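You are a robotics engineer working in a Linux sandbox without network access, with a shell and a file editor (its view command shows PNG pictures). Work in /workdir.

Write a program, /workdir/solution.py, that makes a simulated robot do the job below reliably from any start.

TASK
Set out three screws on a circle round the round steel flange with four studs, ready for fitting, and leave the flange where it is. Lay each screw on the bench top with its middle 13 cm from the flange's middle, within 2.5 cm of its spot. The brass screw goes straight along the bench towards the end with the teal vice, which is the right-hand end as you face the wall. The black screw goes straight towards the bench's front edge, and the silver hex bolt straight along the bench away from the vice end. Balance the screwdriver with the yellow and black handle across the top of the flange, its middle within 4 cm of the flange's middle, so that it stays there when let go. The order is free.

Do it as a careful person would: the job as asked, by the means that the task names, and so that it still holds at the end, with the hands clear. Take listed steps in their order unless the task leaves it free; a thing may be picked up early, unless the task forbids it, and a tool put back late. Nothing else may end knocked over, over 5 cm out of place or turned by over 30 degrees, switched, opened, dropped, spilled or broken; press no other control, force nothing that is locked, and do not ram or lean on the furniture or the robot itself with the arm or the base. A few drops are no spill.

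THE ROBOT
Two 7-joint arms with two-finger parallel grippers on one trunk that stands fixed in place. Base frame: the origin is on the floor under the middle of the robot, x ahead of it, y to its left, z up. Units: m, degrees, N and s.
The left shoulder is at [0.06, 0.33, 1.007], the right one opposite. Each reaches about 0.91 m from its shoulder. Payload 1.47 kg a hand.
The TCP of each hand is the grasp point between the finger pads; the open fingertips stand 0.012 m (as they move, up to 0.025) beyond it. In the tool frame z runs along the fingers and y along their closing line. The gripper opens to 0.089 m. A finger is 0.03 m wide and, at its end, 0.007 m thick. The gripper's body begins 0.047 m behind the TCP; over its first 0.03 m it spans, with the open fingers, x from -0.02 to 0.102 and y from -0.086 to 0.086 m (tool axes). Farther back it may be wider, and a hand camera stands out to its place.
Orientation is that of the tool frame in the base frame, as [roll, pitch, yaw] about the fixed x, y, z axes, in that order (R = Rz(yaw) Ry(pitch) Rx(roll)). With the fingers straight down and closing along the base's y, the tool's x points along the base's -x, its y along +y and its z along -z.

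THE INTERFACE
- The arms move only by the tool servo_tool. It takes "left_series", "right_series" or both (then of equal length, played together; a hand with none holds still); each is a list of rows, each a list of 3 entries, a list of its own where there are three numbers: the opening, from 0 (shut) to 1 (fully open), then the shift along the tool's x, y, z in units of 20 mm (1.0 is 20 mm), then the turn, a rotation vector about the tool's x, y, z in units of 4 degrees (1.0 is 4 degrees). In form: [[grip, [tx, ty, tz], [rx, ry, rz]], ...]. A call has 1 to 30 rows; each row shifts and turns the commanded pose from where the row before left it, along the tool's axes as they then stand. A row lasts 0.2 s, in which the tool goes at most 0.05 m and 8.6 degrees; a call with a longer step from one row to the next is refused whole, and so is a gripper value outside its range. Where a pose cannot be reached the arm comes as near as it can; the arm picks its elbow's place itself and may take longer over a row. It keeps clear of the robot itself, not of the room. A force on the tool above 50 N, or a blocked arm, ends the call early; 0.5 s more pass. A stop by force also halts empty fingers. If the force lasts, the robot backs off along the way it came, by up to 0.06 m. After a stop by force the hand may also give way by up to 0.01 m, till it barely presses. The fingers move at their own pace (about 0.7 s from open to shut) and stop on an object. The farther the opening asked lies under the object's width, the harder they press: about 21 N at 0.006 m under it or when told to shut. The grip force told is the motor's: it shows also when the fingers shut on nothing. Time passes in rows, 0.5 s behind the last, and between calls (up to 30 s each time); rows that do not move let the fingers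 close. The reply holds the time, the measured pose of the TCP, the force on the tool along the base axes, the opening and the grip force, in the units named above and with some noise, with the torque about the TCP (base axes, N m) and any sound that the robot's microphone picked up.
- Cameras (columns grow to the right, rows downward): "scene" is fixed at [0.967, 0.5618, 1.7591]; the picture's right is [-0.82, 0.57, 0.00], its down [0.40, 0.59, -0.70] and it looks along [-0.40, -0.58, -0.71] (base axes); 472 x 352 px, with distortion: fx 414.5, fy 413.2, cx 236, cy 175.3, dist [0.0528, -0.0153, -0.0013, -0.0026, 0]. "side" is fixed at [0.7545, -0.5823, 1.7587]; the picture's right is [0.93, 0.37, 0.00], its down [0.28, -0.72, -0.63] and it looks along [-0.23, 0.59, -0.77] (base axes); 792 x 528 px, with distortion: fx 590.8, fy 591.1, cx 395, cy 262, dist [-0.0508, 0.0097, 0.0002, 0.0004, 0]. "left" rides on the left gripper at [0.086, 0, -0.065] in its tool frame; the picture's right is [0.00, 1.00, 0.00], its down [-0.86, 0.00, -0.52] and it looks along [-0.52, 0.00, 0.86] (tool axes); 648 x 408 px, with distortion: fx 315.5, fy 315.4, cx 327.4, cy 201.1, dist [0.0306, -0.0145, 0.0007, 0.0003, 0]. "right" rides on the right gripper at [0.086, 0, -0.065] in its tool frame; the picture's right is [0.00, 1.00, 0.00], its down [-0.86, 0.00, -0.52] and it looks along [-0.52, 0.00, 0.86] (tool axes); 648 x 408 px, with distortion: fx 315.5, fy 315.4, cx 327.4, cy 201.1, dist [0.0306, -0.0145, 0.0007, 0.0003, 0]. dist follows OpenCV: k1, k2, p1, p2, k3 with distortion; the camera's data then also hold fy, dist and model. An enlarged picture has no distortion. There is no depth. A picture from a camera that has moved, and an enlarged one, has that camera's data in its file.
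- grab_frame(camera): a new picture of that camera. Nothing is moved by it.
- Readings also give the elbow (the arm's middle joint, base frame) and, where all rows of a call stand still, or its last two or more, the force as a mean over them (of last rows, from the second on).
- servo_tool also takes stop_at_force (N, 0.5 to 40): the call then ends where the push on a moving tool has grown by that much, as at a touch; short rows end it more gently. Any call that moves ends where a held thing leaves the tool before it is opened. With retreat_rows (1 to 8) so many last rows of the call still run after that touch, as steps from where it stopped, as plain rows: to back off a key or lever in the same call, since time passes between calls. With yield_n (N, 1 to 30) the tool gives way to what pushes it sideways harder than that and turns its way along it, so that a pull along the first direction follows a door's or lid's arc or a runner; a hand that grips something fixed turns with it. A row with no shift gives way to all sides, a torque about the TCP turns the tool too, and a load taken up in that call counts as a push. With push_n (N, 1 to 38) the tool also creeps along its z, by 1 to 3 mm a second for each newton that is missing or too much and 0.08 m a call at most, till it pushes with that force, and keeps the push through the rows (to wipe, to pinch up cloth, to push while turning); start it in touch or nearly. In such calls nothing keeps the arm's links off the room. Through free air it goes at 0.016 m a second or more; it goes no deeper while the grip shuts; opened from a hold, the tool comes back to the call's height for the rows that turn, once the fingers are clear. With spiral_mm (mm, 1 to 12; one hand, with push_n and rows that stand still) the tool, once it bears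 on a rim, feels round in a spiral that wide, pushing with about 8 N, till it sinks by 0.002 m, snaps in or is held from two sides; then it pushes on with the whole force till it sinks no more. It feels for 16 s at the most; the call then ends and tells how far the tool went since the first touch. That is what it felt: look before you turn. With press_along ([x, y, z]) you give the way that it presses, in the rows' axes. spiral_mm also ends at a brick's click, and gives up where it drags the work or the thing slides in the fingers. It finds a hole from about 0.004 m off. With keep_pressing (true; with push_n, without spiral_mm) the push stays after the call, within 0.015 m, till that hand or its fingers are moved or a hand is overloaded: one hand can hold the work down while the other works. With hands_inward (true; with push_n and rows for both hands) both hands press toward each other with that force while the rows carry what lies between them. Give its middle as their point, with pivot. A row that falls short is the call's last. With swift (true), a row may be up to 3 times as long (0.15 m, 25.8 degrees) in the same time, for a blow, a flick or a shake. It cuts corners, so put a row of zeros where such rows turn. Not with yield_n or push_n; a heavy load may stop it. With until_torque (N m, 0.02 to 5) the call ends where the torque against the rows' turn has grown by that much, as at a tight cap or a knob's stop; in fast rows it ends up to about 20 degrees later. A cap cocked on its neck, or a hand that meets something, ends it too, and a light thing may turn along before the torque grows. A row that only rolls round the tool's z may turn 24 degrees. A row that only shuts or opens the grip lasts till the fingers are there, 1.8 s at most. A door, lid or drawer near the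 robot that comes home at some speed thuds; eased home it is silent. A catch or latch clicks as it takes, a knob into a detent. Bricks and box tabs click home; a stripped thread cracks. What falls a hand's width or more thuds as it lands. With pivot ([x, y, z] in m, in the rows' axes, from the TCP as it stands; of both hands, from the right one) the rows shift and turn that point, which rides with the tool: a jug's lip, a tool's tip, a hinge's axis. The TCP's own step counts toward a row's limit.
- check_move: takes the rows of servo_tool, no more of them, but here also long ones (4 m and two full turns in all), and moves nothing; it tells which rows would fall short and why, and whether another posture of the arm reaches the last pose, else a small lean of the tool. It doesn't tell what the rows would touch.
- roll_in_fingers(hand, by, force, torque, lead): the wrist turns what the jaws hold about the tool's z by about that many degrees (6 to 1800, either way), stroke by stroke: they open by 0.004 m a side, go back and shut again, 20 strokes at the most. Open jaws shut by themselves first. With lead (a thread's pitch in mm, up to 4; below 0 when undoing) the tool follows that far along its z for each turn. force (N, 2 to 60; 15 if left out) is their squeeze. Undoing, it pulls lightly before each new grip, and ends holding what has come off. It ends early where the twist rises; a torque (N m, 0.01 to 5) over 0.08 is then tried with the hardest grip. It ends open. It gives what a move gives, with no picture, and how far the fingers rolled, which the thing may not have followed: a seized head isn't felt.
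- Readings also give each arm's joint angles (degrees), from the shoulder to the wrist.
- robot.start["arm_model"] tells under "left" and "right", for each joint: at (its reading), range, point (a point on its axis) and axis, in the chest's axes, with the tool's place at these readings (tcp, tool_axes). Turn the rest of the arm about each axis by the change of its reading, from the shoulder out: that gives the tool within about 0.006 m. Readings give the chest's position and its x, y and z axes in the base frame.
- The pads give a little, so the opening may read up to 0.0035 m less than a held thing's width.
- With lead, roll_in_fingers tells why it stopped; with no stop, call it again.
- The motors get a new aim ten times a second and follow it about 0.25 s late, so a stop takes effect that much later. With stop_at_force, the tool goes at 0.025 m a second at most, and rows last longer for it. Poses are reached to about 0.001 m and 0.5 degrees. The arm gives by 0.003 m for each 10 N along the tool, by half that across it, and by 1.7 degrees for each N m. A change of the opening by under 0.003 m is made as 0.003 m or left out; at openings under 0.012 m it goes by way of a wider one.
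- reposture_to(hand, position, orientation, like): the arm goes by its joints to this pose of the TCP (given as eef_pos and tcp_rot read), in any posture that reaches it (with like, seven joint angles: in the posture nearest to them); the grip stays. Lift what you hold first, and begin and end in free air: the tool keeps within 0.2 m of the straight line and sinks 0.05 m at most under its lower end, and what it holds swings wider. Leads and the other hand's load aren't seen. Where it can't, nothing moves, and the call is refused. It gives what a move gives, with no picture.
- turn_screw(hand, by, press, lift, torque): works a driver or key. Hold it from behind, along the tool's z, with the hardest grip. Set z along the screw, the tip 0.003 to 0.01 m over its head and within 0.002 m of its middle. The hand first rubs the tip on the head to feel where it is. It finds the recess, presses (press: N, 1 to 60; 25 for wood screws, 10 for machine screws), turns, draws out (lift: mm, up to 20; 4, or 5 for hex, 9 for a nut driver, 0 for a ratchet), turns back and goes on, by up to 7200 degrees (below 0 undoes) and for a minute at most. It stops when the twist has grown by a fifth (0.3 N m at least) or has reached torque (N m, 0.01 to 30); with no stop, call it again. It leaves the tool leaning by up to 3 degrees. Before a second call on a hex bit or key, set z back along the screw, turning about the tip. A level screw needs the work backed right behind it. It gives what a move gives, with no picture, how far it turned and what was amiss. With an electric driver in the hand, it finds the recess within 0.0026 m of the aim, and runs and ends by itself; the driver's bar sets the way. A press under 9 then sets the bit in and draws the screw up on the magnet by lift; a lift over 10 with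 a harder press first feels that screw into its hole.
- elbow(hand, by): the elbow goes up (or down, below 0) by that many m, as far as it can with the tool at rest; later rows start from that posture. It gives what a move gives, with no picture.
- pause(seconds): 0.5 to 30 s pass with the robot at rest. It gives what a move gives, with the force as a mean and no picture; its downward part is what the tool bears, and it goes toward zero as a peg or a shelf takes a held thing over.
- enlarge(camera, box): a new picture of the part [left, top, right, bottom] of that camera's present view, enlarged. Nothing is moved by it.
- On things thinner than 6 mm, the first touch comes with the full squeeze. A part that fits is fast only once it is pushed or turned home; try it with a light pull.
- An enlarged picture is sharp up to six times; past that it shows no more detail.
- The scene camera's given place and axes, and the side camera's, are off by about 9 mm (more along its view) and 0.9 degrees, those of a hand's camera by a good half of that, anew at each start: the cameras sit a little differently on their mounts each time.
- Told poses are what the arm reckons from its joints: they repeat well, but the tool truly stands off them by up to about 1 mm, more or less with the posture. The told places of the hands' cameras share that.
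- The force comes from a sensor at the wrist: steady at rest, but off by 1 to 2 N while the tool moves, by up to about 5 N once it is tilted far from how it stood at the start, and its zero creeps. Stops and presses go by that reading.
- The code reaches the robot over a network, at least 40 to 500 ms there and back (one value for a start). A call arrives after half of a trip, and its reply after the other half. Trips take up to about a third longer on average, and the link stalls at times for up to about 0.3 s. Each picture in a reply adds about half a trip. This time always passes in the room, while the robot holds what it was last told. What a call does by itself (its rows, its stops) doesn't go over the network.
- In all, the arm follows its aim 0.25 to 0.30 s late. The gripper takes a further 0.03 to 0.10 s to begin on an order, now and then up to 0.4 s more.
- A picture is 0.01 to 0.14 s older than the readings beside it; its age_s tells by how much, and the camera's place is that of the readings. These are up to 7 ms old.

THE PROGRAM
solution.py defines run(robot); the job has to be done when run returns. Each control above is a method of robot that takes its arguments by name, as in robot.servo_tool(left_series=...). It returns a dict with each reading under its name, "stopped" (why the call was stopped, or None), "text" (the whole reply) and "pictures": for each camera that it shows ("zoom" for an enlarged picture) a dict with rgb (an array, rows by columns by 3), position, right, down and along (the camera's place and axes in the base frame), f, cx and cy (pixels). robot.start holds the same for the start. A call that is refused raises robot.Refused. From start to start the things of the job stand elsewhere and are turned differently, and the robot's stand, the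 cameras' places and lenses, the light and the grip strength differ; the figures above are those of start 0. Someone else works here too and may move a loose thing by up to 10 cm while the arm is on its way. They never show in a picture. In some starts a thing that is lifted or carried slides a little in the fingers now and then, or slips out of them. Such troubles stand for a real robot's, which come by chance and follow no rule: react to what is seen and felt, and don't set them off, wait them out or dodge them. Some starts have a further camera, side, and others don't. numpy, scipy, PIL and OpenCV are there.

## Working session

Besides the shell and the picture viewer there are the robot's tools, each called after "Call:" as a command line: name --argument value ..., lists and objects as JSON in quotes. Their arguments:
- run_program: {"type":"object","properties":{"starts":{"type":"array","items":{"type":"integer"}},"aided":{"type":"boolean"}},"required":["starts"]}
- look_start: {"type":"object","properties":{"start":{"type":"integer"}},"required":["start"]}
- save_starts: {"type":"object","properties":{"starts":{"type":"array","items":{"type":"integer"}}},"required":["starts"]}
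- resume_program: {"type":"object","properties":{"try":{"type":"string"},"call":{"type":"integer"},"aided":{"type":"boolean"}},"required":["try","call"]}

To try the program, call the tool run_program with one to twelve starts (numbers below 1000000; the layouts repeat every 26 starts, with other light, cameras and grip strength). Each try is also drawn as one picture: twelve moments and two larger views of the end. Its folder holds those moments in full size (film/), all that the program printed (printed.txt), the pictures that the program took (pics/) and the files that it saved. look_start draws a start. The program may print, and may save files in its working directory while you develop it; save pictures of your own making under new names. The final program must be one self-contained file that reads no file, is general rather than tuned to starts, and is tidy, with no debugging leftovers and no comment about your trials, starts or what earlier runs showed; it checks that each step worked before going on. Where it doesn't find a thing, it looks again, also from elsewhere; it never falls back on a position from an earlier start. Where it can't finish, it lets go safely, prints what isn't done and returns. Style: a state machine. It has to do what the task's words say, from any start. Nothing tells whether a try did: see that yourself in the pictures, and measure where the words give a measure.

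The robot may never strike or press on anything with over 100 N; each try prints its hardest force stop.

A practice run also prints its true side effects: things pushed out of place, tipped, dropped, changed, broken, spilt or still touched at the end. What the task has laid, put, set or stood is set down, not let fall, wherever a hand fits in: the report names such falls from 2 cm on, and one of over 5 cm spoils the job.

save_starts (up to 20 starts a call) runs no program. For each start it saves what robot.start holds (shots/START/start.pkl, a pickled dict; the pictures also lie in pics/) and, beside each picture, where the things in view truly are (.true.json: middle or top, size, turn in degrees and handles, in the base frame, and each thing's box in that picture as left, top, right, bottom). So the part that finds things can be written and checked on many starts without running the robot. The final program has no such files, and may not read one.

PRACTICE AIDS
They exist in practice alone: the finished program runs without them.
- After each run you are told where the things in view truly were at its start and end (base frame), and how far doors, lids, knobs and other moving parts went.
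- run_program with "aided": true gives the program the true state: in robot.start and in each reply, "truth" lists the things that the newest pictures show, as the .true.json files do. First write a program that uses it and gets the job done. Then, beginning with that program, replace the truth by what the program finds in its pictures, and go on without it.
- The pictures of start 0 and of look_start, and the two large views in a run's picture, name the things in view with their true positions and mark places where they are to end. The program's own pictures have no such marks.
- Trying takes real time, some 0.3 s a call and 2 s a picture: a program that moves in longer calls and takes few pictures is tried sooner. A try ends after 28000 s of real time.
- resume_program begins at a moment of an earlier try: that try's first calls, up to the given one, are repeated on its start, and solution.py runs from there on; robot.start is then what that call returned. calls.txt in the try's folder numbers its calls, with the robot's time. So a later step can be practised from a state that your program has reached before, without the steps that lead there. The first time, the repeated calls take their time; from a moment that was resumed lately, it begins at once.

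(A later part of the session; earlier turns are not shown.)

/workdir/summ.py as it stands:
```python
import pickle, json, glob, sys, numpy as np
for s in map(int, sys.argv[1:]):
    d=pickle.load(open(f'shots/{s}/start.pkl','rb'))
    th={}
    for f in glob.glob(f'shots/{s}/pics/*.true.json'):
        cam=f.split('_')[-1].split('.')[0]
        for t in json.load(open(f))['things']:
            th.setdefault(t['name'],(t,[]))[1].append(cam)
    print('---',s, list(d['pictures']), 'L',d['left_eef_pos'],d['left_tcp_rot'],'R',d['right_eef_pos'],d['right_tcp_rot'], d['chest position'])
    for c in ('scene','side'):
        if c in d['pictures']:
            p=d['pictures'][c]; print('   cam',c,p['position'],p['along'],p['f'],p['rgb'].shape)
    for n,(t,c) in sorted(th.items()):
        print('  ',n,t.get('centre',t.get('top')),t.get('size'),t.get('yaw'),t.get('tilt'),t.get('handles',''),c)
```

```bash
cd /workdir; sed -i "s/t\['size'\],t\['yaw'\]/t.get('size'),t.get('yaw')/" summ.py; python3 summ.py $(seq 2 27) | cut -c1-170 | sed "s/\['side', 'scene', 'right', 'left'\]/ALL/; s/eighty millimetre //; s/sixty millimetre //; s/\[0.084, 0.012, 0.015\]//; s/\[0.149, 0.149, 0.03\]//; s/\[0.214, 0.034, 0.031\]//;s/\[0.06, 0.015, 0.017\]//"
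```

```text
--- 2 ['scene', 'right', 'left', 'side'] L [0.3659, 0.1393, 1.1649] [180.0, 0.0, -180.0] R [0.3266, -0.6289, 1.1596] [-180.0, 0.0, 179.9] [0.0001, 0.0, 1.0069]
   cam scene [1.0536 0.6114 1.8665] [-0.4034 -0.4712 -0.7844] 290.7 (352, 472, 3)
   cam side [ 0.9795 -0.7591  1.7926] [-0.4776  0.5446 -0.6894] 603.4 (528, 792, 3)
   blank flange [0.725, -0.162, 0.955]  180.0 0  ALL
   black screw [0.567, -0.24, 0.947]  180.0 0  ALL
   brass screw [0.597, -0.343, 0.947]  180.0 0  ALL
   flat screwdriver [0.654, 0.511, 0.955]  124.0 0 [[0.688, 0.461, 0.955]] ALL
   hex bolt [0.578, 0.257, 0.948]  180.0 2  ALL
   vice handle [0.471, -0.87, 0.988] None None None [[0.45, -0.845, 1.031]] ALL
   vice jaw [0.547, -0.87, 1.024] None None None  ALL
   window workbench [0.8, 0.3, 0.94] [0.6, 1.7] 180.0 None  ALL
--- 3 ['scene', 'right', 'left', 'side'] L [0.3841, 0.0729, 1.2151] [180.0, 0.0, 179.9] R [0.3207, -0.2249, 1.2046] [180.0, 0.0, 179.9] [-0.0001, -0.0001, 1.0071]
   cam scene [ 0.8785 -0.7556  1.5794] [-0.3318  0.7186 -0.6111] 423.0 (352, 472, 3)
   cam side [0.6647 0.683  1.6579] [-0.007  -0.7511 -0.6602] 554.7 (528, 792, 3)
   blank flange [0.781, -0.218, 0.955]  180.0 0  ALL
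   black screw [0.549, -0.242, 0.947]  180.0 0  ALL
   brass screw [0.569, -0.357, 0.947]  180.0 0  ALL
   flat screwdriver [0.821, 0.279, 0.955]  5.0 0 [[0.761, 0.274, 0.955]] ALL
   hex bolt [0.531, 0.209, 0.948]  180.0 2  ALL
   window workbench [0.8, 0.3, 0.94] [0.6, 1.7] 180.0 None  ALL
--- 4 ['scene', 'right', 'left', 'side'] L [0.3791, 0.0957, 1.2292] [179.8, 0.0, 179.8] R [0.3019, -0.6492, 1.1631] [-180.0, 0.1, -180.0] [-0.0001, -0.0002, 1.0072]
   cam scene [ 1.1336 -0.2294  1.9518] [-0.5659  0.1175 -0.8161] 341.2 (352, 472, 3)
   cam side [ 0.6681 -0.8219  1.8492] [-0.2183  0.5793 -0.7853] 669.5 (528, 792, 3)
   blank flange [0.676, -0.147, 0.955]  180.0 0  ALL
   black screw [0.55, -0.351, 0.947]  180.0 0  ALL
   brass screw [0.571, -0.421, 0.947]  180.0 0  ALL
   flat screwdriver [0.68, 0.37, 0.955]  -144.0 0 [[0.729, 0.405, 0.955]] ALL
   hex bolt [0.576, 0.121, 0.948]  180.0 2  ALL
   vice handle [0.471, -0.92, 0.988] None None None [[0.45, -0.895, 1.031]] ALL
   vice jaw [0.547, -0.92, 1.024] None None None  ALL
   window workbench [0.8, 0.25, 0.94] [0.6, 1.7] 180.0 None  ALL
--- 5 ['scene', 'right', 'left', 'side'] L [0.3592, 0.1549, 1.2342] [179.8, 0.0, 179.9] R [0.367, -0.1363, 1.2291] [-180.0, 0.0, 179.8] [0.0001, -0.0, 1.007]
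   cam scene [ 0.6771 -0.7377  1.5788] [-0.2011  0.7577 -0.6208] 416.7 (352, 472, 3)
   cam side [ 1.1805 -0.1706  1.7316] [-0.6762  0.167  -0.7176] 669.5 (528, 792, 3)
   blank flange [0.778, 0.101, 0.955]  180.0 0  ALL
   black screw [0.557, -0.261, 0.947]  180.0 0  ALL
   brass screw [0.576, -0.337, 0.947]  180.0 0  ALL
   flat screwdriver [0.579, 0.295, 0.955]  -165.0 0 [[0.637, 0.31, 0.955]] ALL
   hex bolt [0.584, 0.228, 0.948]  180.0 2  ALL
   window workbench [0.8, 0.2, 0.94] [0.6, 1.7] 180.0 None  ALL
--- 6 ['scene', 'right', 'left', 'side'] L [0.3616, 0.15, 1.2177] [180.0, 0.0, 180.0] R [0.3707, -0.1252, 1.2488] [-179.9, 0.0, 179.9] [0.0, -0.0001, 1.007]
   cam scene [ 0.88   -0.5363  1.7314] [-0.3683  0.5617 -0.7408] 421.0 (352, 472, 3)
   cam side [1.2151 0.6896 1.5524] [-0.6148 -0.5964 -0.516 ] 668.1 (528, 792, 3)
   blank flange [0.837, 0.017, 0.955]  180.0 0  ALL
   black screw [0.55, -0.142, 0.947]  180.0 0  ALL
   brass screw [0.58, -0.27, 0.947]  180.0 0  ALL
   flat screwdriver [0.583, 0.413, 0.955]  117.0 0 [[0.611, 0.359, 0.955]] ALL
   hex bolt [0.531, 0.279, 0.948]  180.0 2  ALL
   window workbench [0.8, 0.25, 0.94] [0.6, 1.7] 180.0 None  ALL
--- 7 ['scene', 'right', 'left', 'side'] L [0.3086, 0.3449, 1.1953] [180.0, 0.0, 180.0] R [0.3274, -0.3301, 1.195] [180.0, 0.0, 180.0] [0.0, 0.0, 1.0071]
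   cam scene [0.6181 0.9257 1.9486] [-0.2873 -0.4222 -0.8598] 388.5 (352, 472, 3)
   cam side [1.232  0.1917 1.6171] [-0.8418  0.0383 -0.5384] 516.2 (528, 792, 3)
   blank flange [0.317, 0.53, 0.955]  -135.0 0  ALL
   black screw [0.41, 0.32, 0.947]  -135.0 0  ALL
   brass screw [0.547, 0.183, 0.947]  -135.0 0  ALL
   flat screwdriver [0.248, 0.855, 0.955]  115.0 0 [[0.274, 0.8, 0.955]] ALL
   hex bolt [0.106, 0.587, 0.948]  -135.0 2  ALL
   window workbench [0.318, 0.742, 0.94] [0.6, 1.7] -135.0 None  ALL
--- 8 ['scene', 'right', 'left', 'side'] L [0.3128, 0.0689, 1.2519] [179.9, -0.1, -180.0] R [0.3554, -0.1651, 1.2251] [180.0, 0.1, 180.0] [0.0001, -0.0002, 1.0069]
   cam scene [0.9296 1.0222 1.7096] [-0.2867 -0.7847 -0.5495] 468.7 (352, 472, 3)
   cam side [ 0.8399 -0.5371  1.6975] [-0.3834  0.5406 -0.7488] 568.3 (528, 792, 3)
   blank flange [0.76, -0.094, 0.955]  180.0 0  ALL
   black screw [0.551, -0.251, 0.947]  -180.0 0  ALL
   brass screw [0.572, -0.33, 0.947]  180.0 0  ALL
   flat screwdriver [0.704, 0.291, 0.955]  -85.0 0 [[0.699, 0.351, 0.955]] ALL
   hex bolt [0.574, 0.102, 0.948]  -180.0 2  ALL
   window workbench [0.8, 0.3, 0.94] [0.6, 1.7] -180.0 None  ALL
--- 9 ['scene', 'right', 'left', 'side'] L [0.3577, 0.1594, 1.226] [-180.0, 0.0, 180.0] R [0.3633, -0.1446, 1.2538] [-179.9, 0.1, -179.9] [-0.0001, 0.0, 1.007]
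   cam scene [0.6443 0.4968 1.7476] [-0.0917 -0.6289 -0.772 ] 323.7 (352, 472, 3)
   cam side [ 0.5873 -0.6946  1.7473] [-0.0484  0.6073 -0.793 ] 525.4 (528, 792, 3)
   blank flange [0.814, 0.023, 0.955]  -180.0 0  ALL
   black screw [0.578, -0.229, 0.947]  -180.0 0  ALL
   brass screw [0.59, -0.456, 0.947]  180.0 0  ALL
   flat screwdriver [0.544, 0.193, 0.955]  148.0 0 [[0.595, 0.161, 0.955]] ALL
   hex bolt [0.574, 0.053, 0.948]  -180.0 2  ALL
   window workbench [0.8, 0.2, 0.94] [0.6, 1.7] -180.0 None  ALL
--- 10 ['scene', 'right', 'left', 'side'] L [0.3734, 0.1175, 1.1534] [180.0, 0.0, 179.9] R [0.342, -0.1909, 1.2282] [-180.0, 0.0, 179.9] [-0.0001, 0.0002, 1.007]
   cam scene [0.9824 0.4977 1.7295] [-0.4488 -0.4456 -0.7746] 305.4 (352, 472, 3)
   cam side [ 1.0334 -0.4003  1.7883] [-0.5048  0.3851 -0.7726] 632.5 (528, 792, 3)
   blank flange [0.677, -0.181, 0.955]  180.0 0  ALL
   black screw [0.502, -0.232, 0.947]  180.0 0  ALL
   brass screw [0.517, -0.368, 0.947]  180.0 0  ALL
   flat screwdriver [0.754, 0.274, 0.955]  155.0 0 [[0.809, 0.248, 0.955]] ALL
   hex bolt [0.514, 0.215, 0.948]  180.0 2  ALL
   window workbench [0.75, 0.2, 0.94] [0.6, 1.7] 180.0 None  ALL
--- 11 ['scene', 'right', 'left', 'side'] L [0.387, 0.061, 1.1794] [-180.0, -0.1, -179.9] R [0.3209, -0.2228, 1.2242] [179.6, -0.3, 180.0] [0.0001, 0.0, 1.0071]
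   cam scene [0.6985 0.7126 1.5927] [-0.0919 -0.7746 -0.6258] 340.8 (352, 472, 3)
   cam side [ 0.8102 -0.7408  1.5921] [-0.3085  0.675  -0.6702] 629.7 (528, 792, 3)
   blank flange [0.825, -0.197, 0.955]  180.0 0  ALL
   black screw [0.563, -0.282, 0.947]  180.0 0  ALL
   brass screw [0.579, -0.423, 0.947]  180.0 0  ALL
   flat screwdriver [0.54, 0.272, 0.955]  -85.0 0 [[0.535, 0.332, 0.955]] ALL
   hex bolt [0.584, 0.064, 0.948]  180.0 2  ALL
   window workbench [0.8, 0.2, 0.94] [0.6, 1.7] 180.0 None  ALL
--- 12 ['scene', 'right', 'left', 'side'] L [0.3704, 0.127, 1.1813] [179.9, 0.0, -180.0] R [0.3436, -0.613, 1.1798] [179.9, 0.0, -179.9] [-0.0, -0.0, 1.0068]
   cam scene [ 1.0544 -0.5155  1.9167] [-0.5179  0.365  -0.7737] 342.4 (352, 472, 3)
   cam side [1.1333 0.1695 1.9157] [-0.486  -0.2116 -0.848 ] 481.6 (528, 792, 3)
   blank flange [0.709, 0.01, 0.955]  180.0 0  ALL
   black screw [0.502, -0.262, 0.947]  180.0 0  ALL
   brass screw [0.542, -0.339, 0.947]  180.0 0  ALL
   flat screwdriver [0.796, 0.284, 0.955]  -57.0 0 [[0.764, 0.334, 0.955]] ALL
   hex bolt [0.523, 0.084, 0.948]  180.0 2  ALL
   vice handle [0.421, -0.87, 0.988] None None None [[0.4, -0.845, 1.031]] ALL
   vice jaw [0.497, -0.87, 1.024] None None None  ALL
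   window workbench [0.75, 0.3, 0.94] [0.6, 1.7] 180.0 None  ALL
--- 13 ['scene', 'right', 'left', 'side'] L [0.3079, 0.2416, 1.1884] [-180.0, -0.1, 180.0] R [0.3193, -0.0291, 1.2255] [180.0, 0.0, 180.0] [-0.0, 0.0, 1.007]
   cam scene [ 0.7441 -0.5748  1.7369] [-0.2174  0.6196 -0.7542] 419.1 (352, 472, 3)
   cam side [0.9377 0.7658 1.7873] [-0.325  -0.5219 -0.7887] 421.5 (528, 792, 3)
   blank flange [0.703, 0.164, 0.955]  180.0 0  ALL
   black screw [0.629, -0.114, 0.947]  -180.0 0  ALL
   brass screw [0.641, -0.255, 0.947]  180.0 0  ALL
   flat screwdriver [0.721, 0.577, 0.955]  160.0 0 [[0.778, 0.557, 0.955]] ALL
   hex bolt [0.617, 0.347, 0.948]  -180.0 2  ALL
   window workbench [0.85, 0.25, 0.94] [0.6, 1.7] -180.0 None  ALL
--- 14 ['scene', 'right', 'left', 'side'] L [0.3195, -0.0238, 1.2105] [179.9, 0.0, -180.0] R [0.3311, -0.4686, 1.2136] [-179.9, -0.1, 179.9] [-0.0, 0.0, 1.007]
   cam scene [1.0953 0.082  1.714 ] [-0.5873 -0.3219 -0.7426] 299.0 (352, 472, 3)
   cam side [ 0.2449 -1.1962  1.9457] [ 0.1323  0.6385 -0.7581] 669.5 (528, 792, 3)
   blank flange [0.488, -0.584, 0.955]  135.0 0  ALL
   black screw [0.289, -0.514, 0.947]  135.0 0  ALL
   brass screw [0.251, -0.61, 0.947]  135.0 0  ALL
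   flat screwdriver [0.824, -0.129, 0.955]  -87.0 0 [[0.821, -0.069, 0.955]] ALL
   hex bolt [0.527, -0.292, 0.948]  135.0 2  ALL
   window workbench [0.707, -0.424, 0.94] [0.6, 1.7] 135.0 None  ALL
--- 15 ['scene', 'right', 'left', 'side'] L [0.2779, 0.2752, 1.2466] [-179.9, 0.0, 179.8] R [0.3887, -0.0503, 1.202] [180.0, -0.1, 180.0] [-0.0002, -0.0001, 1.007]
   cam scene [ 0.9436 -0.5189  1.6951] [-0.4984  0.5733 -0.6504] 381.2 (352, 472, 3)
   cam side [0.9966 0.7502 1.6974] [-0.5144 -0.5446 -0.6624] 548.2 (528, 792, 3)
   blank flange [0.747, 0.262, 0.955]  180.0 0  ALL
   black screw [0.514, -0.13, 0.947]  180.0 0  ALL
   brass screw [0.51, -0.243, 0.947]  180.0 0  ALL
   flat screwdriver [0.5, 0.554, 0.955]  -176.0 0 [[0.56, 0.558, 0.955]] ALL
   hex bolt [0.535, 0.329, 0.948]  180.0 2  ALL
   window workbench [0.75, 0.25, 0.94] [0.6, 1.7] 180.0 None  ALL
--- 16 ['scene', 'right', 'left', 'side'] L [0.3096, 0.0853, 1.2457] [179.9, 0.0, -180.0] R [0.2924, -0.6563, 1.1475] [-180.0, 0.0, 180.0] [0.0001, -0.0001, 1.0068]
   cam scene [1.2628 0.5565 1.6474] [-0.6172 -0.5081 -0.6008] 406.1 (352, 472, 3)
   cam side [ 1.1977 -0.7484  1.6842] [-0.6506  0.5002 -0.5714] 585.5 (528, 792, 3)
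   blank flange [0.791, -0.206, 0.955]  180.0 0  ALL
   black screw [0.651, -0.306, 0.947]  180.0 0  ALL
   brass screw [0.651, -0.4, 0.947]  180.0 0  ALL
   flat screwdriver [0.632, 0.403, 0.955]  129.0 0 [[0.67, 0.356, 0.955]] ALL
   hex bolt [0.63, -0.011, 0.948]  -180.0 2  ALL
   vice handle [0.522, -0.92, 0.988] None None None [[0.5, -0.895, 1.031]] ALL
   vice jaw [0.597, -0.92, 1.024] None None None  ALL
   window workbench [0.85, 0.25, 0.94] [0.6, 1.7] -180.0 None  ALL
--- 17 ['scene', 'right', 'left', 'side'] L [0.3037, 0.1018, 1.2525] [-180.0, 0.0, 179.9] R [0.359, -0.1568, 1.1834] [-180.0, 0.0, 179.9] [-0.0, 0.0001, 1.0071]
   cam scene [ 0.9513 -0.4564  1.7447] [-0.4899  0.4616 -0.7396] 383.1 (352, 472, 3)
   cam side [1.0893 0.5337 1.7448] [-0.5359 -0.4211 -0.7318] 493.2 (528, 792, 3)
   blank flange [0.697, -0.014, 0.955]  180.0 0  ALL
   black screw [0.545, -0.134, 0.947]  180.0 0  ALL
   brass screw [0.527, -0.333, 0.947]  180.0 0  ALL
   flat screwdriver [0.631, 0.454, 0.955]  60.0 0 [[0.601, 0.402, 0.955]] ALL
   hex bolt [0.527, 0.139, 0.948]  180.0 2  ALL
   window workbench [0.75, 0.2, 0.94] [0.6, 1.7] 180.0 None  ALL
--- 18 ['scene', 'right', 'left', 'side'] L [0.3431, 0.1877, 1.1684] [180.0, -0.1, -180.0] R [0.3573, -0.1601, 1.2228] [-180.0, 0.0, -179.9] [0.0001, -0.0, 1.007]
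   cam scene [ 0.8001 -0.4407  1.7467] [-0.3666  0.4308 -0.8246] 405.6 (352, 472, 3)
   cam side [0.9797 0.6268 2.0173] [-0.3743 -0.4852 -0.7903] 662.7 (528, 792, 3)
   blank flange [0.68, 0.046, 0.955]  -180.0 0  ALL
   black screw [0.56, -0.241, 0.947]  -180.0 0  ALL
   brass screw [0.573, -0.313, 0.947]  180.0 0  ALL
   flat screwdriver [0.559, 0.319, 0.955]  13.0 0 [[0.5, 0.306, 0.955]] ALL
   hex bolt [0.53, 0.153, 0.948]  -180.0 2  ALL
   window workbench [0.8, 0.2, 0.94] [0.6, 1.7] -180.0 None  ALL
--- 19 ['scene', 'right', 'left', 'side'] L [0.3449, 0.535, 1.2501] [180.0, 0.0, -180.0] R [0.5498, -0.3291, 1.0961] [179.9, 0.0, -179.9] [0.0001, 0.0, 1.0068]
   cam scene [1.0629 0.0112 1.9299] [-0.5999  0.1577 -0.7843] 366.5 (352, 472, 3)
   cam side [ 0.7974 -0.5563  1.6672] [-0.2946  0.6994 -0.6512] 518.7 (528, 792, 3)
   blank flange [0.549, 0.504, 0.955]  -135.0 0  ALL
   black screw [0.504, 0.257, 0.947]  -135.0 0  ALL
   brass screw [0.587, 0.163, 0.947]  -135.0 0  ALL
   flat screwdriver [0.363, 0.745, 0.955]  -106.0 0 [[0.379, 0.803, 0.955]] ALL
   hex bolt [0.16, 0.583, 0.948]  -135.0 2  ALL
   vice handle [0.949, -0.352, 0.988] None None None [[0.916, -0.35, 1.031]] ALL
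   window workbench [0.354, 0.707, 0.94] [0.6, 1.7] -135.0 None  ALL
--- 20 ['scene', 'right', 'left', 'side'] L [0.3113, 0.2373, 1.1485] [179.9, 0.0, 179.9] R [0.3138, -0.0658, 1.2454] [-180.0, 0.0, -180.0] [-0.0001, -0.0001, 1.0069]
   cam scene [ 1.1365 -0.1585  1.8912] [-0.5718  0.2482 -0.7819] 336.5 (352, 472, 3)
   cam side [0.963  0.9387 1.6231] [-0.3652 -0.6754 -0.6406] 455.1 (528, 792, 3)
   blank flange [0.744, 0.214, 0.955]  180.0 0  ALL
   black screw [0.502, -0.154, 0.947]  180.0 0  ALL
   brass screw [0.521, -0.32, 0.947]  180.0 0  ALL
   flat screwdriver [0.711, 0.574, 0.955]  124.0 0 [[0.745, 0.524, 0.955]] ALL
   hex bolt [0.489, 0.225, 0.948]  180.0 2  ALL
   window workbench [0.75, 0.25, 0.94] [0.6, 1.7] 180.0 None  ALL
--- 21 ['scene', 'right', 'left', 'side'] L [0.3628, 0.1469, 1.2145] [180.0, 0.0, -180.0] R [0.3639, -0.1448, 1.2216] [180.0, 0.0, 179.9] [-0.0001, -0.0, 1.0071]
   cam scene [0.8718 0.5588 1.6169] [-0.3648 -0.6304 -0.6852] 368.6 (352, 472, 3)
   cam side [ 0.6832 -0.5077  1.7184] [-0.2418  0.5564 -0.795 ] 616.1 (528, 792, 3)
   blank flange [0.731, -0.061, 0.955]  180.0 0  ALL
   black screw [0.526, -0.181, 0.947]  180.0 0  ALL
   brass screw [0.54, -0.265, 0.947]  180.0 0  ALL
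   flat screwdriver [0.588, 0.253, 0.955]  166.0 0 [[0.647, 0.238, 0.955]] ALL
   hex bolt [0.535, 0.162, 0.948]  180.0 2  ALL
   window workbench [0.75, 0.3, 0.94] [0.6, 1.7] 180.0 None  ALL
--- 22 ['scene', 'right', 'left', 'side'] L [0.3185, 0.0347, 1.1487] [-180.0, 0.0, 179.9] R [0.2987, -0.2536, 1.2224] [-180.0, 0.1, 179.9] [0.0, 0.0001, 1.0068]
   cam scene [ 1.1629 -0.1317  1.7399] [-0.6442  0.0259 -0.7644] 400.4 (352, 472, 3)
   cam side [0.6347 0.6069 1.6214] [-0.0889 -0.7372 -0.6698] 486.0 (528, 792, 3)
   blank flange [0.786, -0.256, 0.955]  180.0 0  ALL
   black screw [0.594, -0.316, 0.947]  180.0 0  ALL
   brass screw [0.62, -0.443, 0.947]  180.0 0  ALL
   flat screwdriver [0.662, 0.232, 0.955]  162.0 0 [[0.719, 0.213, 0.955]] ALL
   hex bolt [0.612, 0.0, 0.948]  180.0 2  ALL
   window workbench [0.85, 0.2, 0.94] [0.6, 1.7] 180.0 None  ALL
--- 23 ['scene', 'right', 'left', 'side'] L [0.3674, 0.1351, 1.2202] [-180.0, 0.0, 179.9] R [0.3561, -0.1631, 1.1601] [-180.0, 0.0, -180.0] [0.0001, 0.0, 1.0069]
   cam scene [ 0.6774 -0.5696  1.8229] [-0.1618  0.5092 -0.8453] 390.8 (352, 472, 3)
   cam side [1.2062 0.3541 1.7266] [-0.6494 -0.3371 -0.6816] 614.3 (528, 792, 3)
   blank flange [0.825, -0.039, 0.955]  180.0 0  ALL
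   black screw [0.527, -0.231, 0.947]  180.0 0  ALL
   brass screw [0.559, -0.391, 0.947]  180.0 0  ALL
   flat screwdriver [0.551, 0.326, 0.955]  -122.0 0 [[0.583, 0.377, 0.955]] ALL
   hex bolt [0.526, 0.072, 0.948]  180.0 2  ALL
   window workbench [0.75, 0.25, 0.94] [0.6, 1.7] 180.0 None  ALL
--- 24 ['scene', 'right', 'left', 'side'] L [0.3501, 0.1751, 1.1709] [180.0, 0.0, -180.0] R [0.3101, -0.0801, 1.2554] [180.0, 0.0, -180.0] [0.0001, 0.0002, 1.0071]
   cam scene [1.0597 0.3538 1.8661] [-0.5445 -0.1507 -0.8251] 389.6 (352, 472, 3)
   cam side [ 0.6584 -0.449   1.7509] [-0.2297  0.5466 -0.8053] 647.7 (528, 792, 3)
   blank flange [0.663, -0.012, 0.955]  180.0 0  ALL
   black screw [0.491, -0.164, 0.947]  180.0 0  ALL
   brass screw [0.522, -0.194, 0.947]  -180.0 0  ALL
   flat screwdriver [0.632, 0.595, 0.955]  139.0 0 [[0.678, 0.556, 0.955]] ALL
   hex bolt [0.486, 0.151, 0.948]  -180.0 2  ALL
   window workbench [0.75, 0.25, 0.94] [0.6, 1.7] -180.0 None  ALL
--- 25 ['scene', 'right', 'left', 'side'] L [0.3233, 0.2208, 1.1683] [180.0, 0.0, -180.0] R [0.3861, -0.0638, 1.1871] [180.0, 0.0, 180.0] [-0.0, 0.0001, 1.0071]
   cam scene [ 0.6473 -0.5736  1.7897] [-0.2358  0.5649 -0.7907] 395.3 (352, 472, 3)
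   cam side [1.1642 0.6047 1.7912] [-0.6516 -0.355  -0.6704] 664.3 (528, 792, 3)
   blank flange [0.674, 0.092, 0.955]  180.0 0  ALL
   black screw [0.501, -0.132, 0.947]  180.0 0  ALL
   brass screw [0.522, -0.313, 0.947]  180.0 0  ALL
   flat screwdriver [0.494, 0.623, 0.955]  82.0 0 [[0.486, 0.563, 0.955]] ALL
   hex bolt [0.484, 0.201, 0.948]  -180.0 2  ALL
   window workbench [0.75, 0.25, 0.94] [0.6, 1.7] -180.0 None  ALL
--- 26 ['scene', 'right', 'left', 'side'] L [0.35, 0.1735, 1.1673] [-179.8, -0.1, 179.8] R [0.3659, -0.1392, 1.2159] [-180.0, 0.0, 180.0] [-0.0001, 0.0, 1.0071]
   cam scene [1.0327 0.7289 1.5271] [-0.4547 -0.7419 -0.4928] 468.7 (352, 472, 3)
   cam side [ 1.1438 -0.2717  1.7838] [-0.5817  0.2608 -0.7705] 669.5 (528, 792, 3)
   blank flange [0.858, 0.046, 0.955]  180.0 0  ALL
   black screw [0.544, -0.228, 0.947]  180.0 0  ALL
   brass screw [0.563, -0.318, 0.947]  180.0 0  ALL
   flat screwdriver [0.512, 0.286, 0.955]  91.0 0 [[0.514, 0.226, 0.955]] ALL
   hex bolt [0.538, 0.065, 0.948]  180.0 2  ALL
   window workbench [0.8, 0.2, 0.94] [0.6, 1.7] 180.0 None  ALL
--- 27 ['scene', 'right', 'left', 'side'] L [0.3453, 0.1842, 1.1749] [179.9, 0.0, 179.9] R [0.3587, -0.5966, 1.1874] [180.0, 0.0, 180.0] [0.0001, -0.0001, 1.0069]
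   cam scene [1.1755 0.5696 1.7556] [-0.5564 -0.4601 -0.6919] 353.3 (352, 472, 3)
   cam side [ 0.8843 -0.6375  1.926 ] [-0.3925  0.4713 -0.7898] 644.8 (528, 792, 3)
   blank flange [0.813, -0.015, 0.955]  180.0 0  ALL
   black screw [0.611, -0.214, 0.947]  180.0 0  ALL
   brass screw [0.583, -0.319, 0.947]  180.0 0  ALL
   flat screwdriver [0.634, 0.479, 0.955]  14.0 0 [[0.576, 0.464, 0.955]] ALL
   hex bolt [0.583, 0.24, 0.948]  180.0 2  ALL
   vice handle [0.471, -0.92, 0.988] None None None [[0.45, -0.895, 1.031]] ALL
   vice jaw [0.547, -0.92, 1.024] None None None  ALL
   window workbench [0.8, 0.25, 0.94] [0.6, 1.7] 180.0 None  ALL
```

```bash
cd /workdir; mkdir -p tmp; cat > mont.py <<'E'
import pickle, sys, numpy as np, cv2
def mont(ims, cols, w=None):
    if w: ims=[cv2.resize(i,(w,int(i.shape[0]*w/i.shape[1])),interpolation=cv2.INTER_AREA) for i in ims]
    H=max(i.shape[0] for i in ims); W=max(i.shape[1] for i in ims)
    rows=(len(ims)+cols-1)//cols
    o=np.zeros((rows*H,cols*W,3),np.uint8)
    for k,i in enumerate(ims): o[k//cols*H:k//cols*H+i.shape[0],k%cols*W:k%cols*W+i.shape[1]]=i
    return o
if __name__=='__main__':
    cam=sys.argv[1]; cols=int(sys.argv[2]); w=int(sys.argv[3]); ims=[]
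    for s in sys.argv[5:]:
        d=pickle.load(open(f'shots/{s}/start.pkl','rb'))
        if cam not in d['pictures']: continue
        i=np.ascontiguousarray(d['pictures'][cam]['rgb'][:,:,::-1]); cv2.putText(i,s,(5,22),0,0.8,(0,255,0),2); ims.append(i)
    cv2.imwrite(sys.argv[4],mont(ims,cols,w))
E
python3 mont.py scene 4 472 tmp/a.png $(seq 0 11); python3 mont.py scene 4 472 tmp/b.png $(seq 12 27)
```

```text
(no output)
```

View /workdir/tmp/a.png

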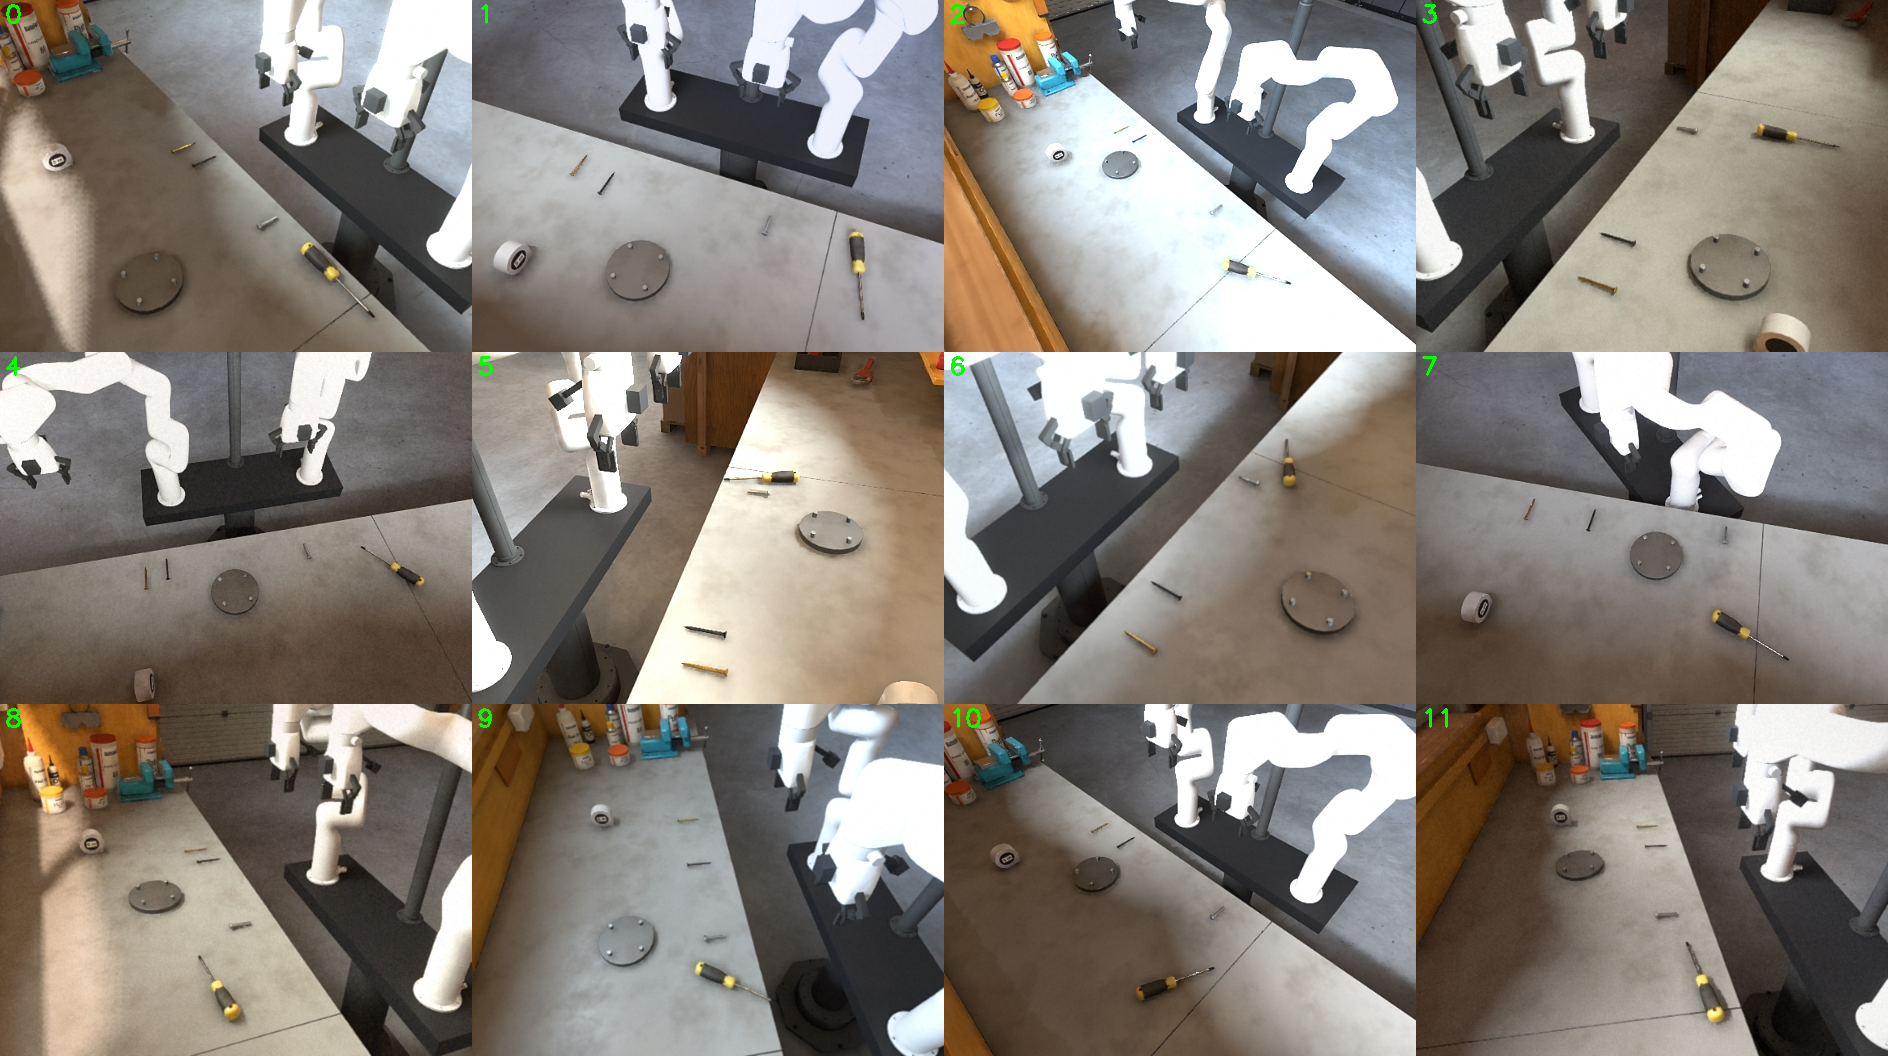

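View /workdir/tmp/b.png

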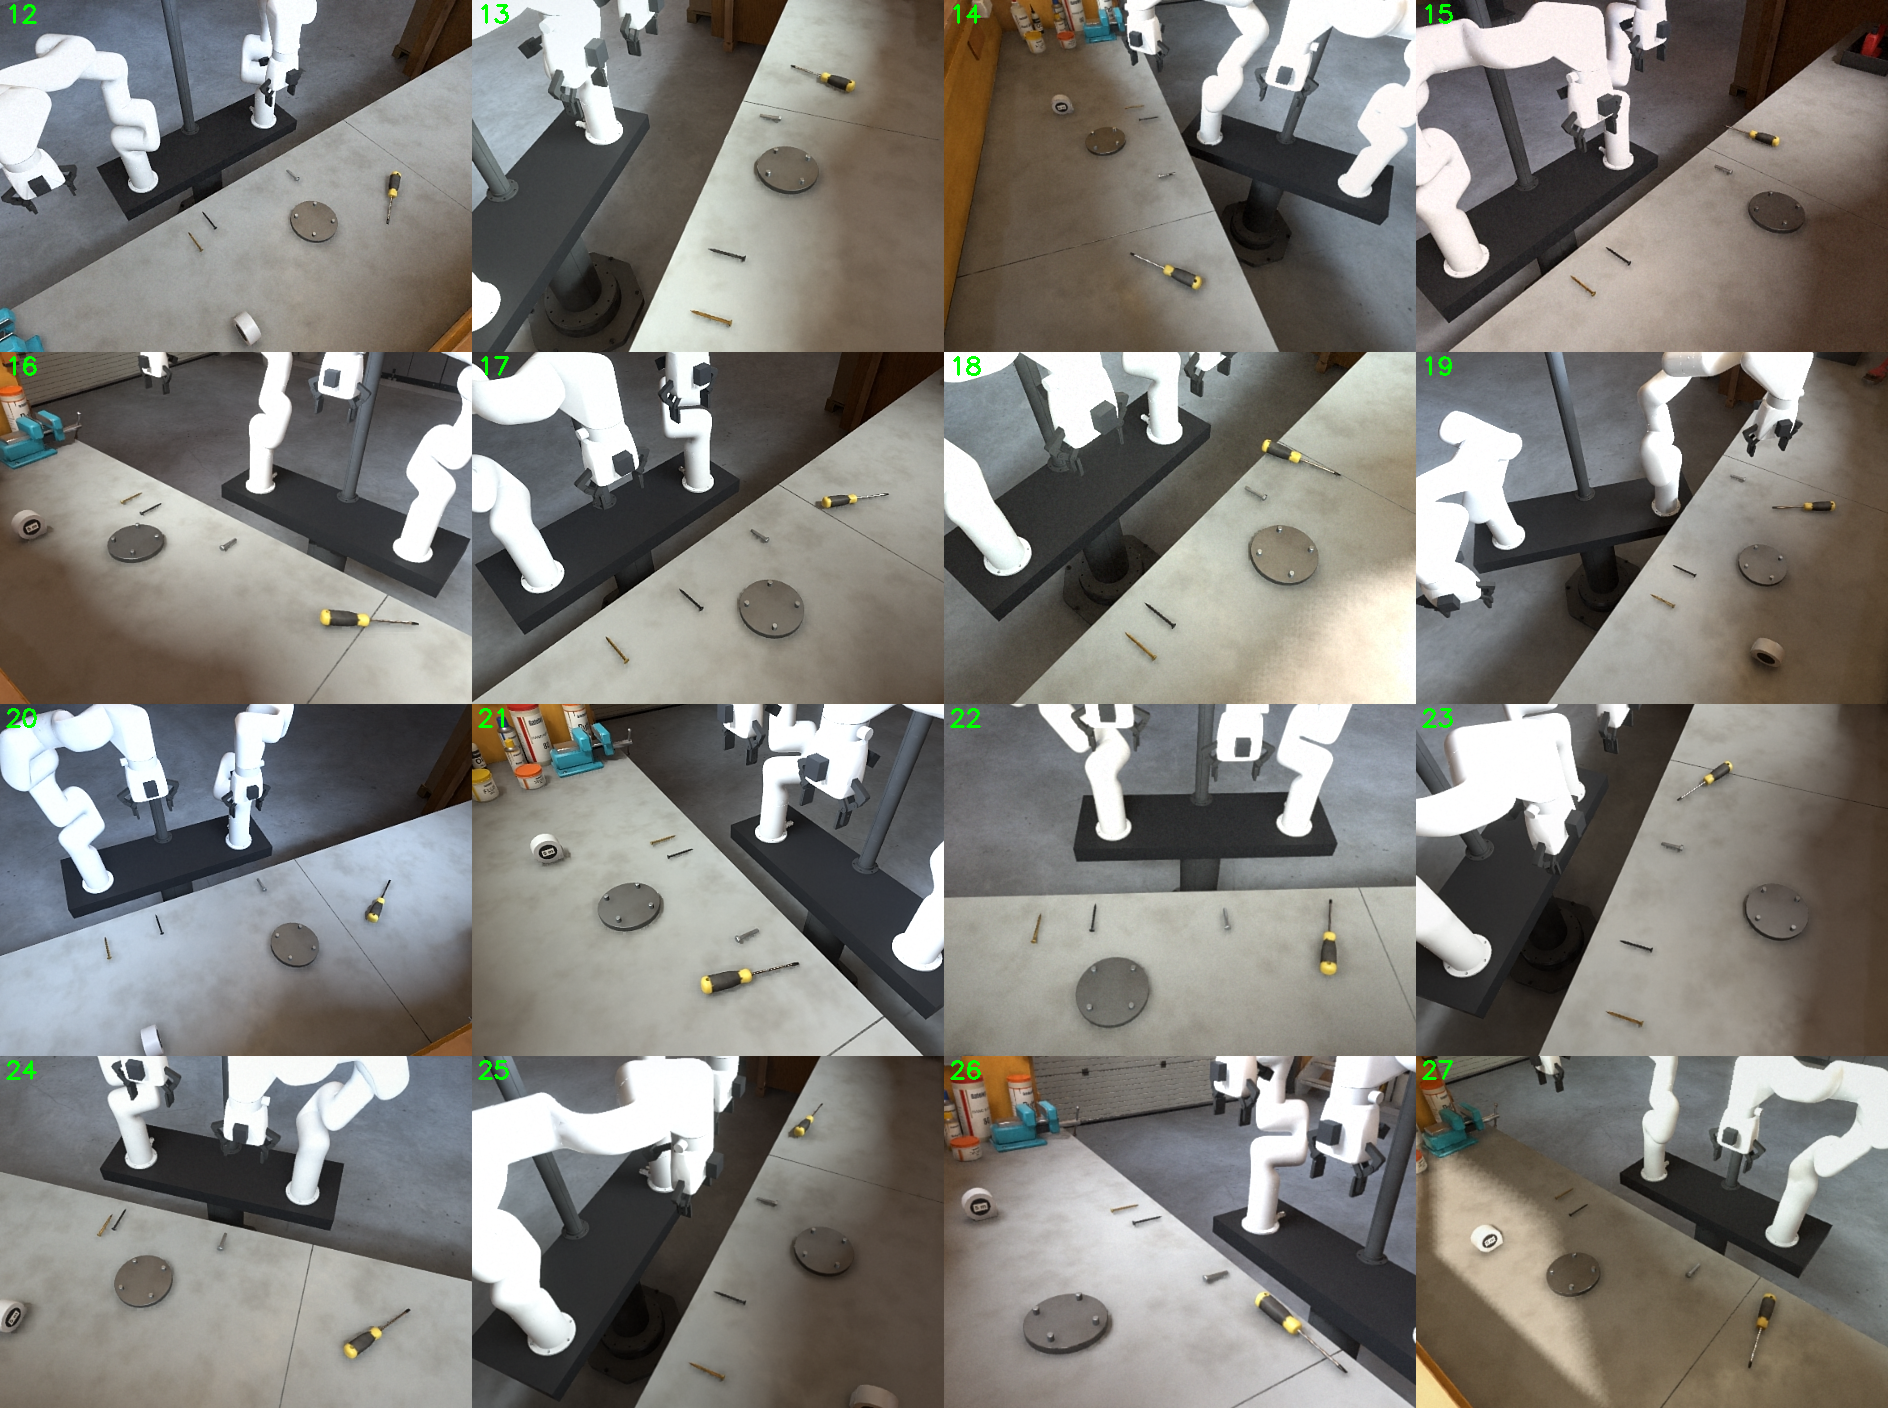

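```bash
cd /workdir; cat > solution.py <<'E'
import numpy as np, time
from scipy.spatial.transform import Rotation as Rot
def toolR(az,t):
    az,t=np.radians(az),np.radians(t); c,s=np.cos(az),np.sin(az)
    z=np.array([np.sin(t)*c,np.sin(t)*s,-np.cos(t)]); x=np.array([np.cos(t)*c,np.cos(t)*s,np.sin(t)])
    return np.column_stack([x,np.cross(z,x),z])
class B:
    def __init__(s,robot): s.r=robot; s.last=robot.start
    def pose(s,h): return np.array(s.last[h+'_eef_pos']),Rot.from_euler('xyz',s.last[h+'_tcp_rot'],degrees=True).as_matrix()
    def rows(s,h,wps,g,step=0.04,ang=8.0):
        p,R=s.pose(h); out=[]
        for p1,R1 in wps:
            p1=np.array(p1,float); rv=Rot.from_matrix(R.T@R1).as_rotvec()
            n=max(1,int(np.ceil(max(np.linalg.norm(p1-p)/step,np.degrees(np.linalg.norm(rv))/ang))))
            d=(p1-p)/n
            for i in range(n):
                out.append([g,(R.T@d/0.02).tolist(),(np.degrees(rv)/n/4).tolist()]); R=R@Rot.from_rotvec(rv/n).as_matrix()
            p=p1
        return out
    def move(s,h,wps,g,step=0.04,**k):
        rows=s.rows(h,wps,g,step)
        for i in range(0,len(rows),30):
            s.last=s.r.servo_tool(**{h+'_series':rows[i:i+30]},**k)
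        l=s.last
        print(h,'t',l['t'],'want',np.round(wps[-1][0],4),'got',l[h+'_eef_pos'],l[h+'_tcp_rot'],'F',l[h+'_force'],'op',l[h+'_opening'],l[h+'_joint angles'],l['stopped'],list(l['pictures']))
def run(robot):
    b=B(robot)
    print(dir(robot))
    b.move('left',[([0.4,0.33,1.2],toolR(180,0)),([0.45,0.33,1.2],toolR(270,0)),([0.6,0.33,1.2],toolR(0,20))],1)
    print(b.last['text']); print(list(b.last))
    b.move('right',[([0.4,-0.33,1.2],toolR(180,0)),([0.45,-0.33,1.2],toolR(90,0)),([0.6,-0.33,1.2],toolR(0,20))],1)
    for t in (0,20,30,40,50):
        r=robot.check_move(left_series=b.rows('left',[([0.858,0.176,1.05],toolR(-11,t)),([0.858,0.176,0.965],toolR(-11,t))],1,1,90))
        print(t,{k:v for k,v in r.items()})
    # fingertip length
    for g in (1,0.75,0.5,0.3,0.15,0.0):
        b.move('left',[([0.62,0.18,0.985],toolR(0,0))],g)
        b.last=robot.servo_tool(left_series=[[g,[0,0,0],[0,0,0]]]*3)
        b.move('left',[([0.62,0.18,0.94],toolR(0,0))],g,step=0.002,stop_at_force=3)
        if g==1: print(b.last['text'])
    b.move('left',[([0.62,0.18,1.05],toolR(0,0))],1)
    b.move('left',[([0.80,0.06,1.06],toolR(-20,31))],1)
    r=robot.grab_frame(camera='left'); print(r['text'], list(r))
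    r=robot.enlarge(camera='left',box=[220,100,430,310]); print(r['text'], {k:(v if k!='rgb' else v.shape) for k,v in r['pictures']['zoom'].items()})
    b.move('left',[([0.53,0.24,1.04],toolR(0,10))],1)
    b.move('right',[([0.55,-0.27,1.02],toolR(0,20))],1)
E
```

```text
(no output)
```

Call:
run_program --starts '[0]' --aided true

```text
start 0: the program ran to its end; ended at 69 s after 31 calls; force stops 0; side effects: none; picture: runs/003_start0/film.png
truly, at the start (base frame, m): eighty millimetre brass screw middle [0.563, -0.318, 0.947], turned 180.0 degrees; window workbench top [0.8, 0.2, 0.94], turned 180.0 degrees; eighty millimetre black screw middle [0.544, -0.228, 0.947], turned 180.0 degrees; sixty millimetre hex bolt middle [0.538, 0.065, 0.948], turned 180.0 degrees; flat screwdriver middle [0.512, 0.286, 0.955], turned 91.0 degrees; blank flange middle [0.858, 0.046, 0.955], turned 180.0 degrees
truly, at the end (base frame, m): eighty millimetre brass screw middle [0.563, -0.318, 0.947], turned 180.0 degrees; window workbench top [0.8, 0.2, 0.94], turned 180.0 degrees; eighty millimetre black screw middle [0.544, -0.228, 0.947], turned 180.0 degrees; sixty millimetre hex bolt middle [0.538, 0.065, 0.948], turned 180.0 degrees; flat screwdriver middle [0.512, 0.286, 0.955], turned 91.0 degrees; blank flange middle [0.858, 0.046, 0.955], turned 180.0 degrees; tape measure middle [0.9, -0.457, 0.978], turned 180.0 degrees
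 as the tool got []
left t 39.5 want [0.62  0.18  0.985] got [0.6196, 0.18, 0.9848] [180.0, 0.0, 0.2] F [0.1, -0.2, -0.1] op 0.0269 [37.0, 22.9, -27.5, 86.6, 10.9, 73.1, 8.3] None []
left t 44.6 want [0.62 0.18 0.94] got [0.6197, 0.1798, 0.9643] [180.0, 0.1, 0.2] F [-0.3, 0.2, 0.3] op 0.0269 [36.9, 23.6, -27.0, 89.2, 11.2, 70.0, 8.1] stopped in row 13 (left hand): the force on the tool changed by as much as was asked; the commanded pose now lies on the row's line, as far along as the tool got []
left t 46.2 want [0.62  0.18  0.985] got [0.6196, 0.1801, 0.9849] [179.9, -0.2, -0.3] F [0.1, 0.2, 0.1] op 0.0128 [36.6, 22.7, -27.0, 86.9, 10.6, 72.7, 8.0] None []
left t 51.3 want [0.62 0.18 0.94] got [0.6197, 0.1802, 0.9644] [-180.0, -0.1, -0.3] F [-0.5, -0.3, 0.5] op 0.0128 [36.5, 23.3, -26.6, 89.4, 10.9, 69.7, 7.8] stopped in row 13 (left hand): the force on the tool changed by as much as was asked; the commanded pose now lies on the row's line, as far along as the tool got []
left t 52.4 want [0.62  0.18  0.985] got [0.6199, 0.1797, 0.9843] [-180.0, -0.1, 0.2] F [-0.1, 0.0, -0.3] op 0.0 [36.3, 22.8, -26.6, 86.8, 10.5, 72.8, 8.6] None []
left t 57.5 want [0.62 0.18 0.94] got [0.6205, 0.1802, 0.9633] [-180.0, -0.1, 0.2] F [-0.3, 0.1, 0.7] op 0.0 [36.2, 23.4, -26.2, 89.3, 10.8, 69.7, 8.3] stopped in row 13 (left hand): the force on the tool changed by as much as was asked; the commanded pose now lies on the row's line, as far along as the tool got []
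left t 59.0 want [0.62 0.18 1.05] got [0.6201, 0.1793, 1.0495] [-179.8, 0.2, -0.2] F [0.4, 0.3, -0.7] op 0.0888 [34.3, 23.0, -25.8, 75.5, 9.7, 83.9, 9.0] None []
left t 61.9 want [0.8  0.06 1.06] got [0.8007, 0.0603, 1.062] [179.8, -31.1, -19.8] F [-0.3, 0.2, -0.4] op 0.0888 [27.3, 48.2, -17.0, 44.1, 15.5, 58.0, -5.2] None []
taken ['stopped', 'text', 'taken', 'truth', 'pictures']
1.96 times; it has an f, cx and cy of its own {'position': array([0.8386, 0.0473, 1.1621]), 'right': array([-0.3421, -0.9397,  0.0035]), 'down': array([-9.397e-01,  3.421e-01,  3.000e-04]), 'along': array([-0.0014, -0.0033, -1.    ]), 'f': 618.6, 'cx': 328.6, 'cy': 197.7, 'age_s': 0.051, 'rgb': (411, 648, 3)}
left t 66.6 want [0.53 0.24 1.04] got [0.5291, 0.2397, 1.0399] [-179.8, -9.9, 0.0] F [0.0, 0.0, -0.3] op 0.0888 [40.2, -8.8, -26.5, 116.1, -7.3, 62.3, 16.5] None []
right t 68.7 want [ 0.55 -0.27  1.02] got [0.5492, -0.2702, 1.02] [180.0, -20.1, -0.1] F [0.2, 0.5, -0.2] op 0.0888 [28.9, -11.8, -19.8, 126.6, -10.0, 45.0, 14.8] None []
```

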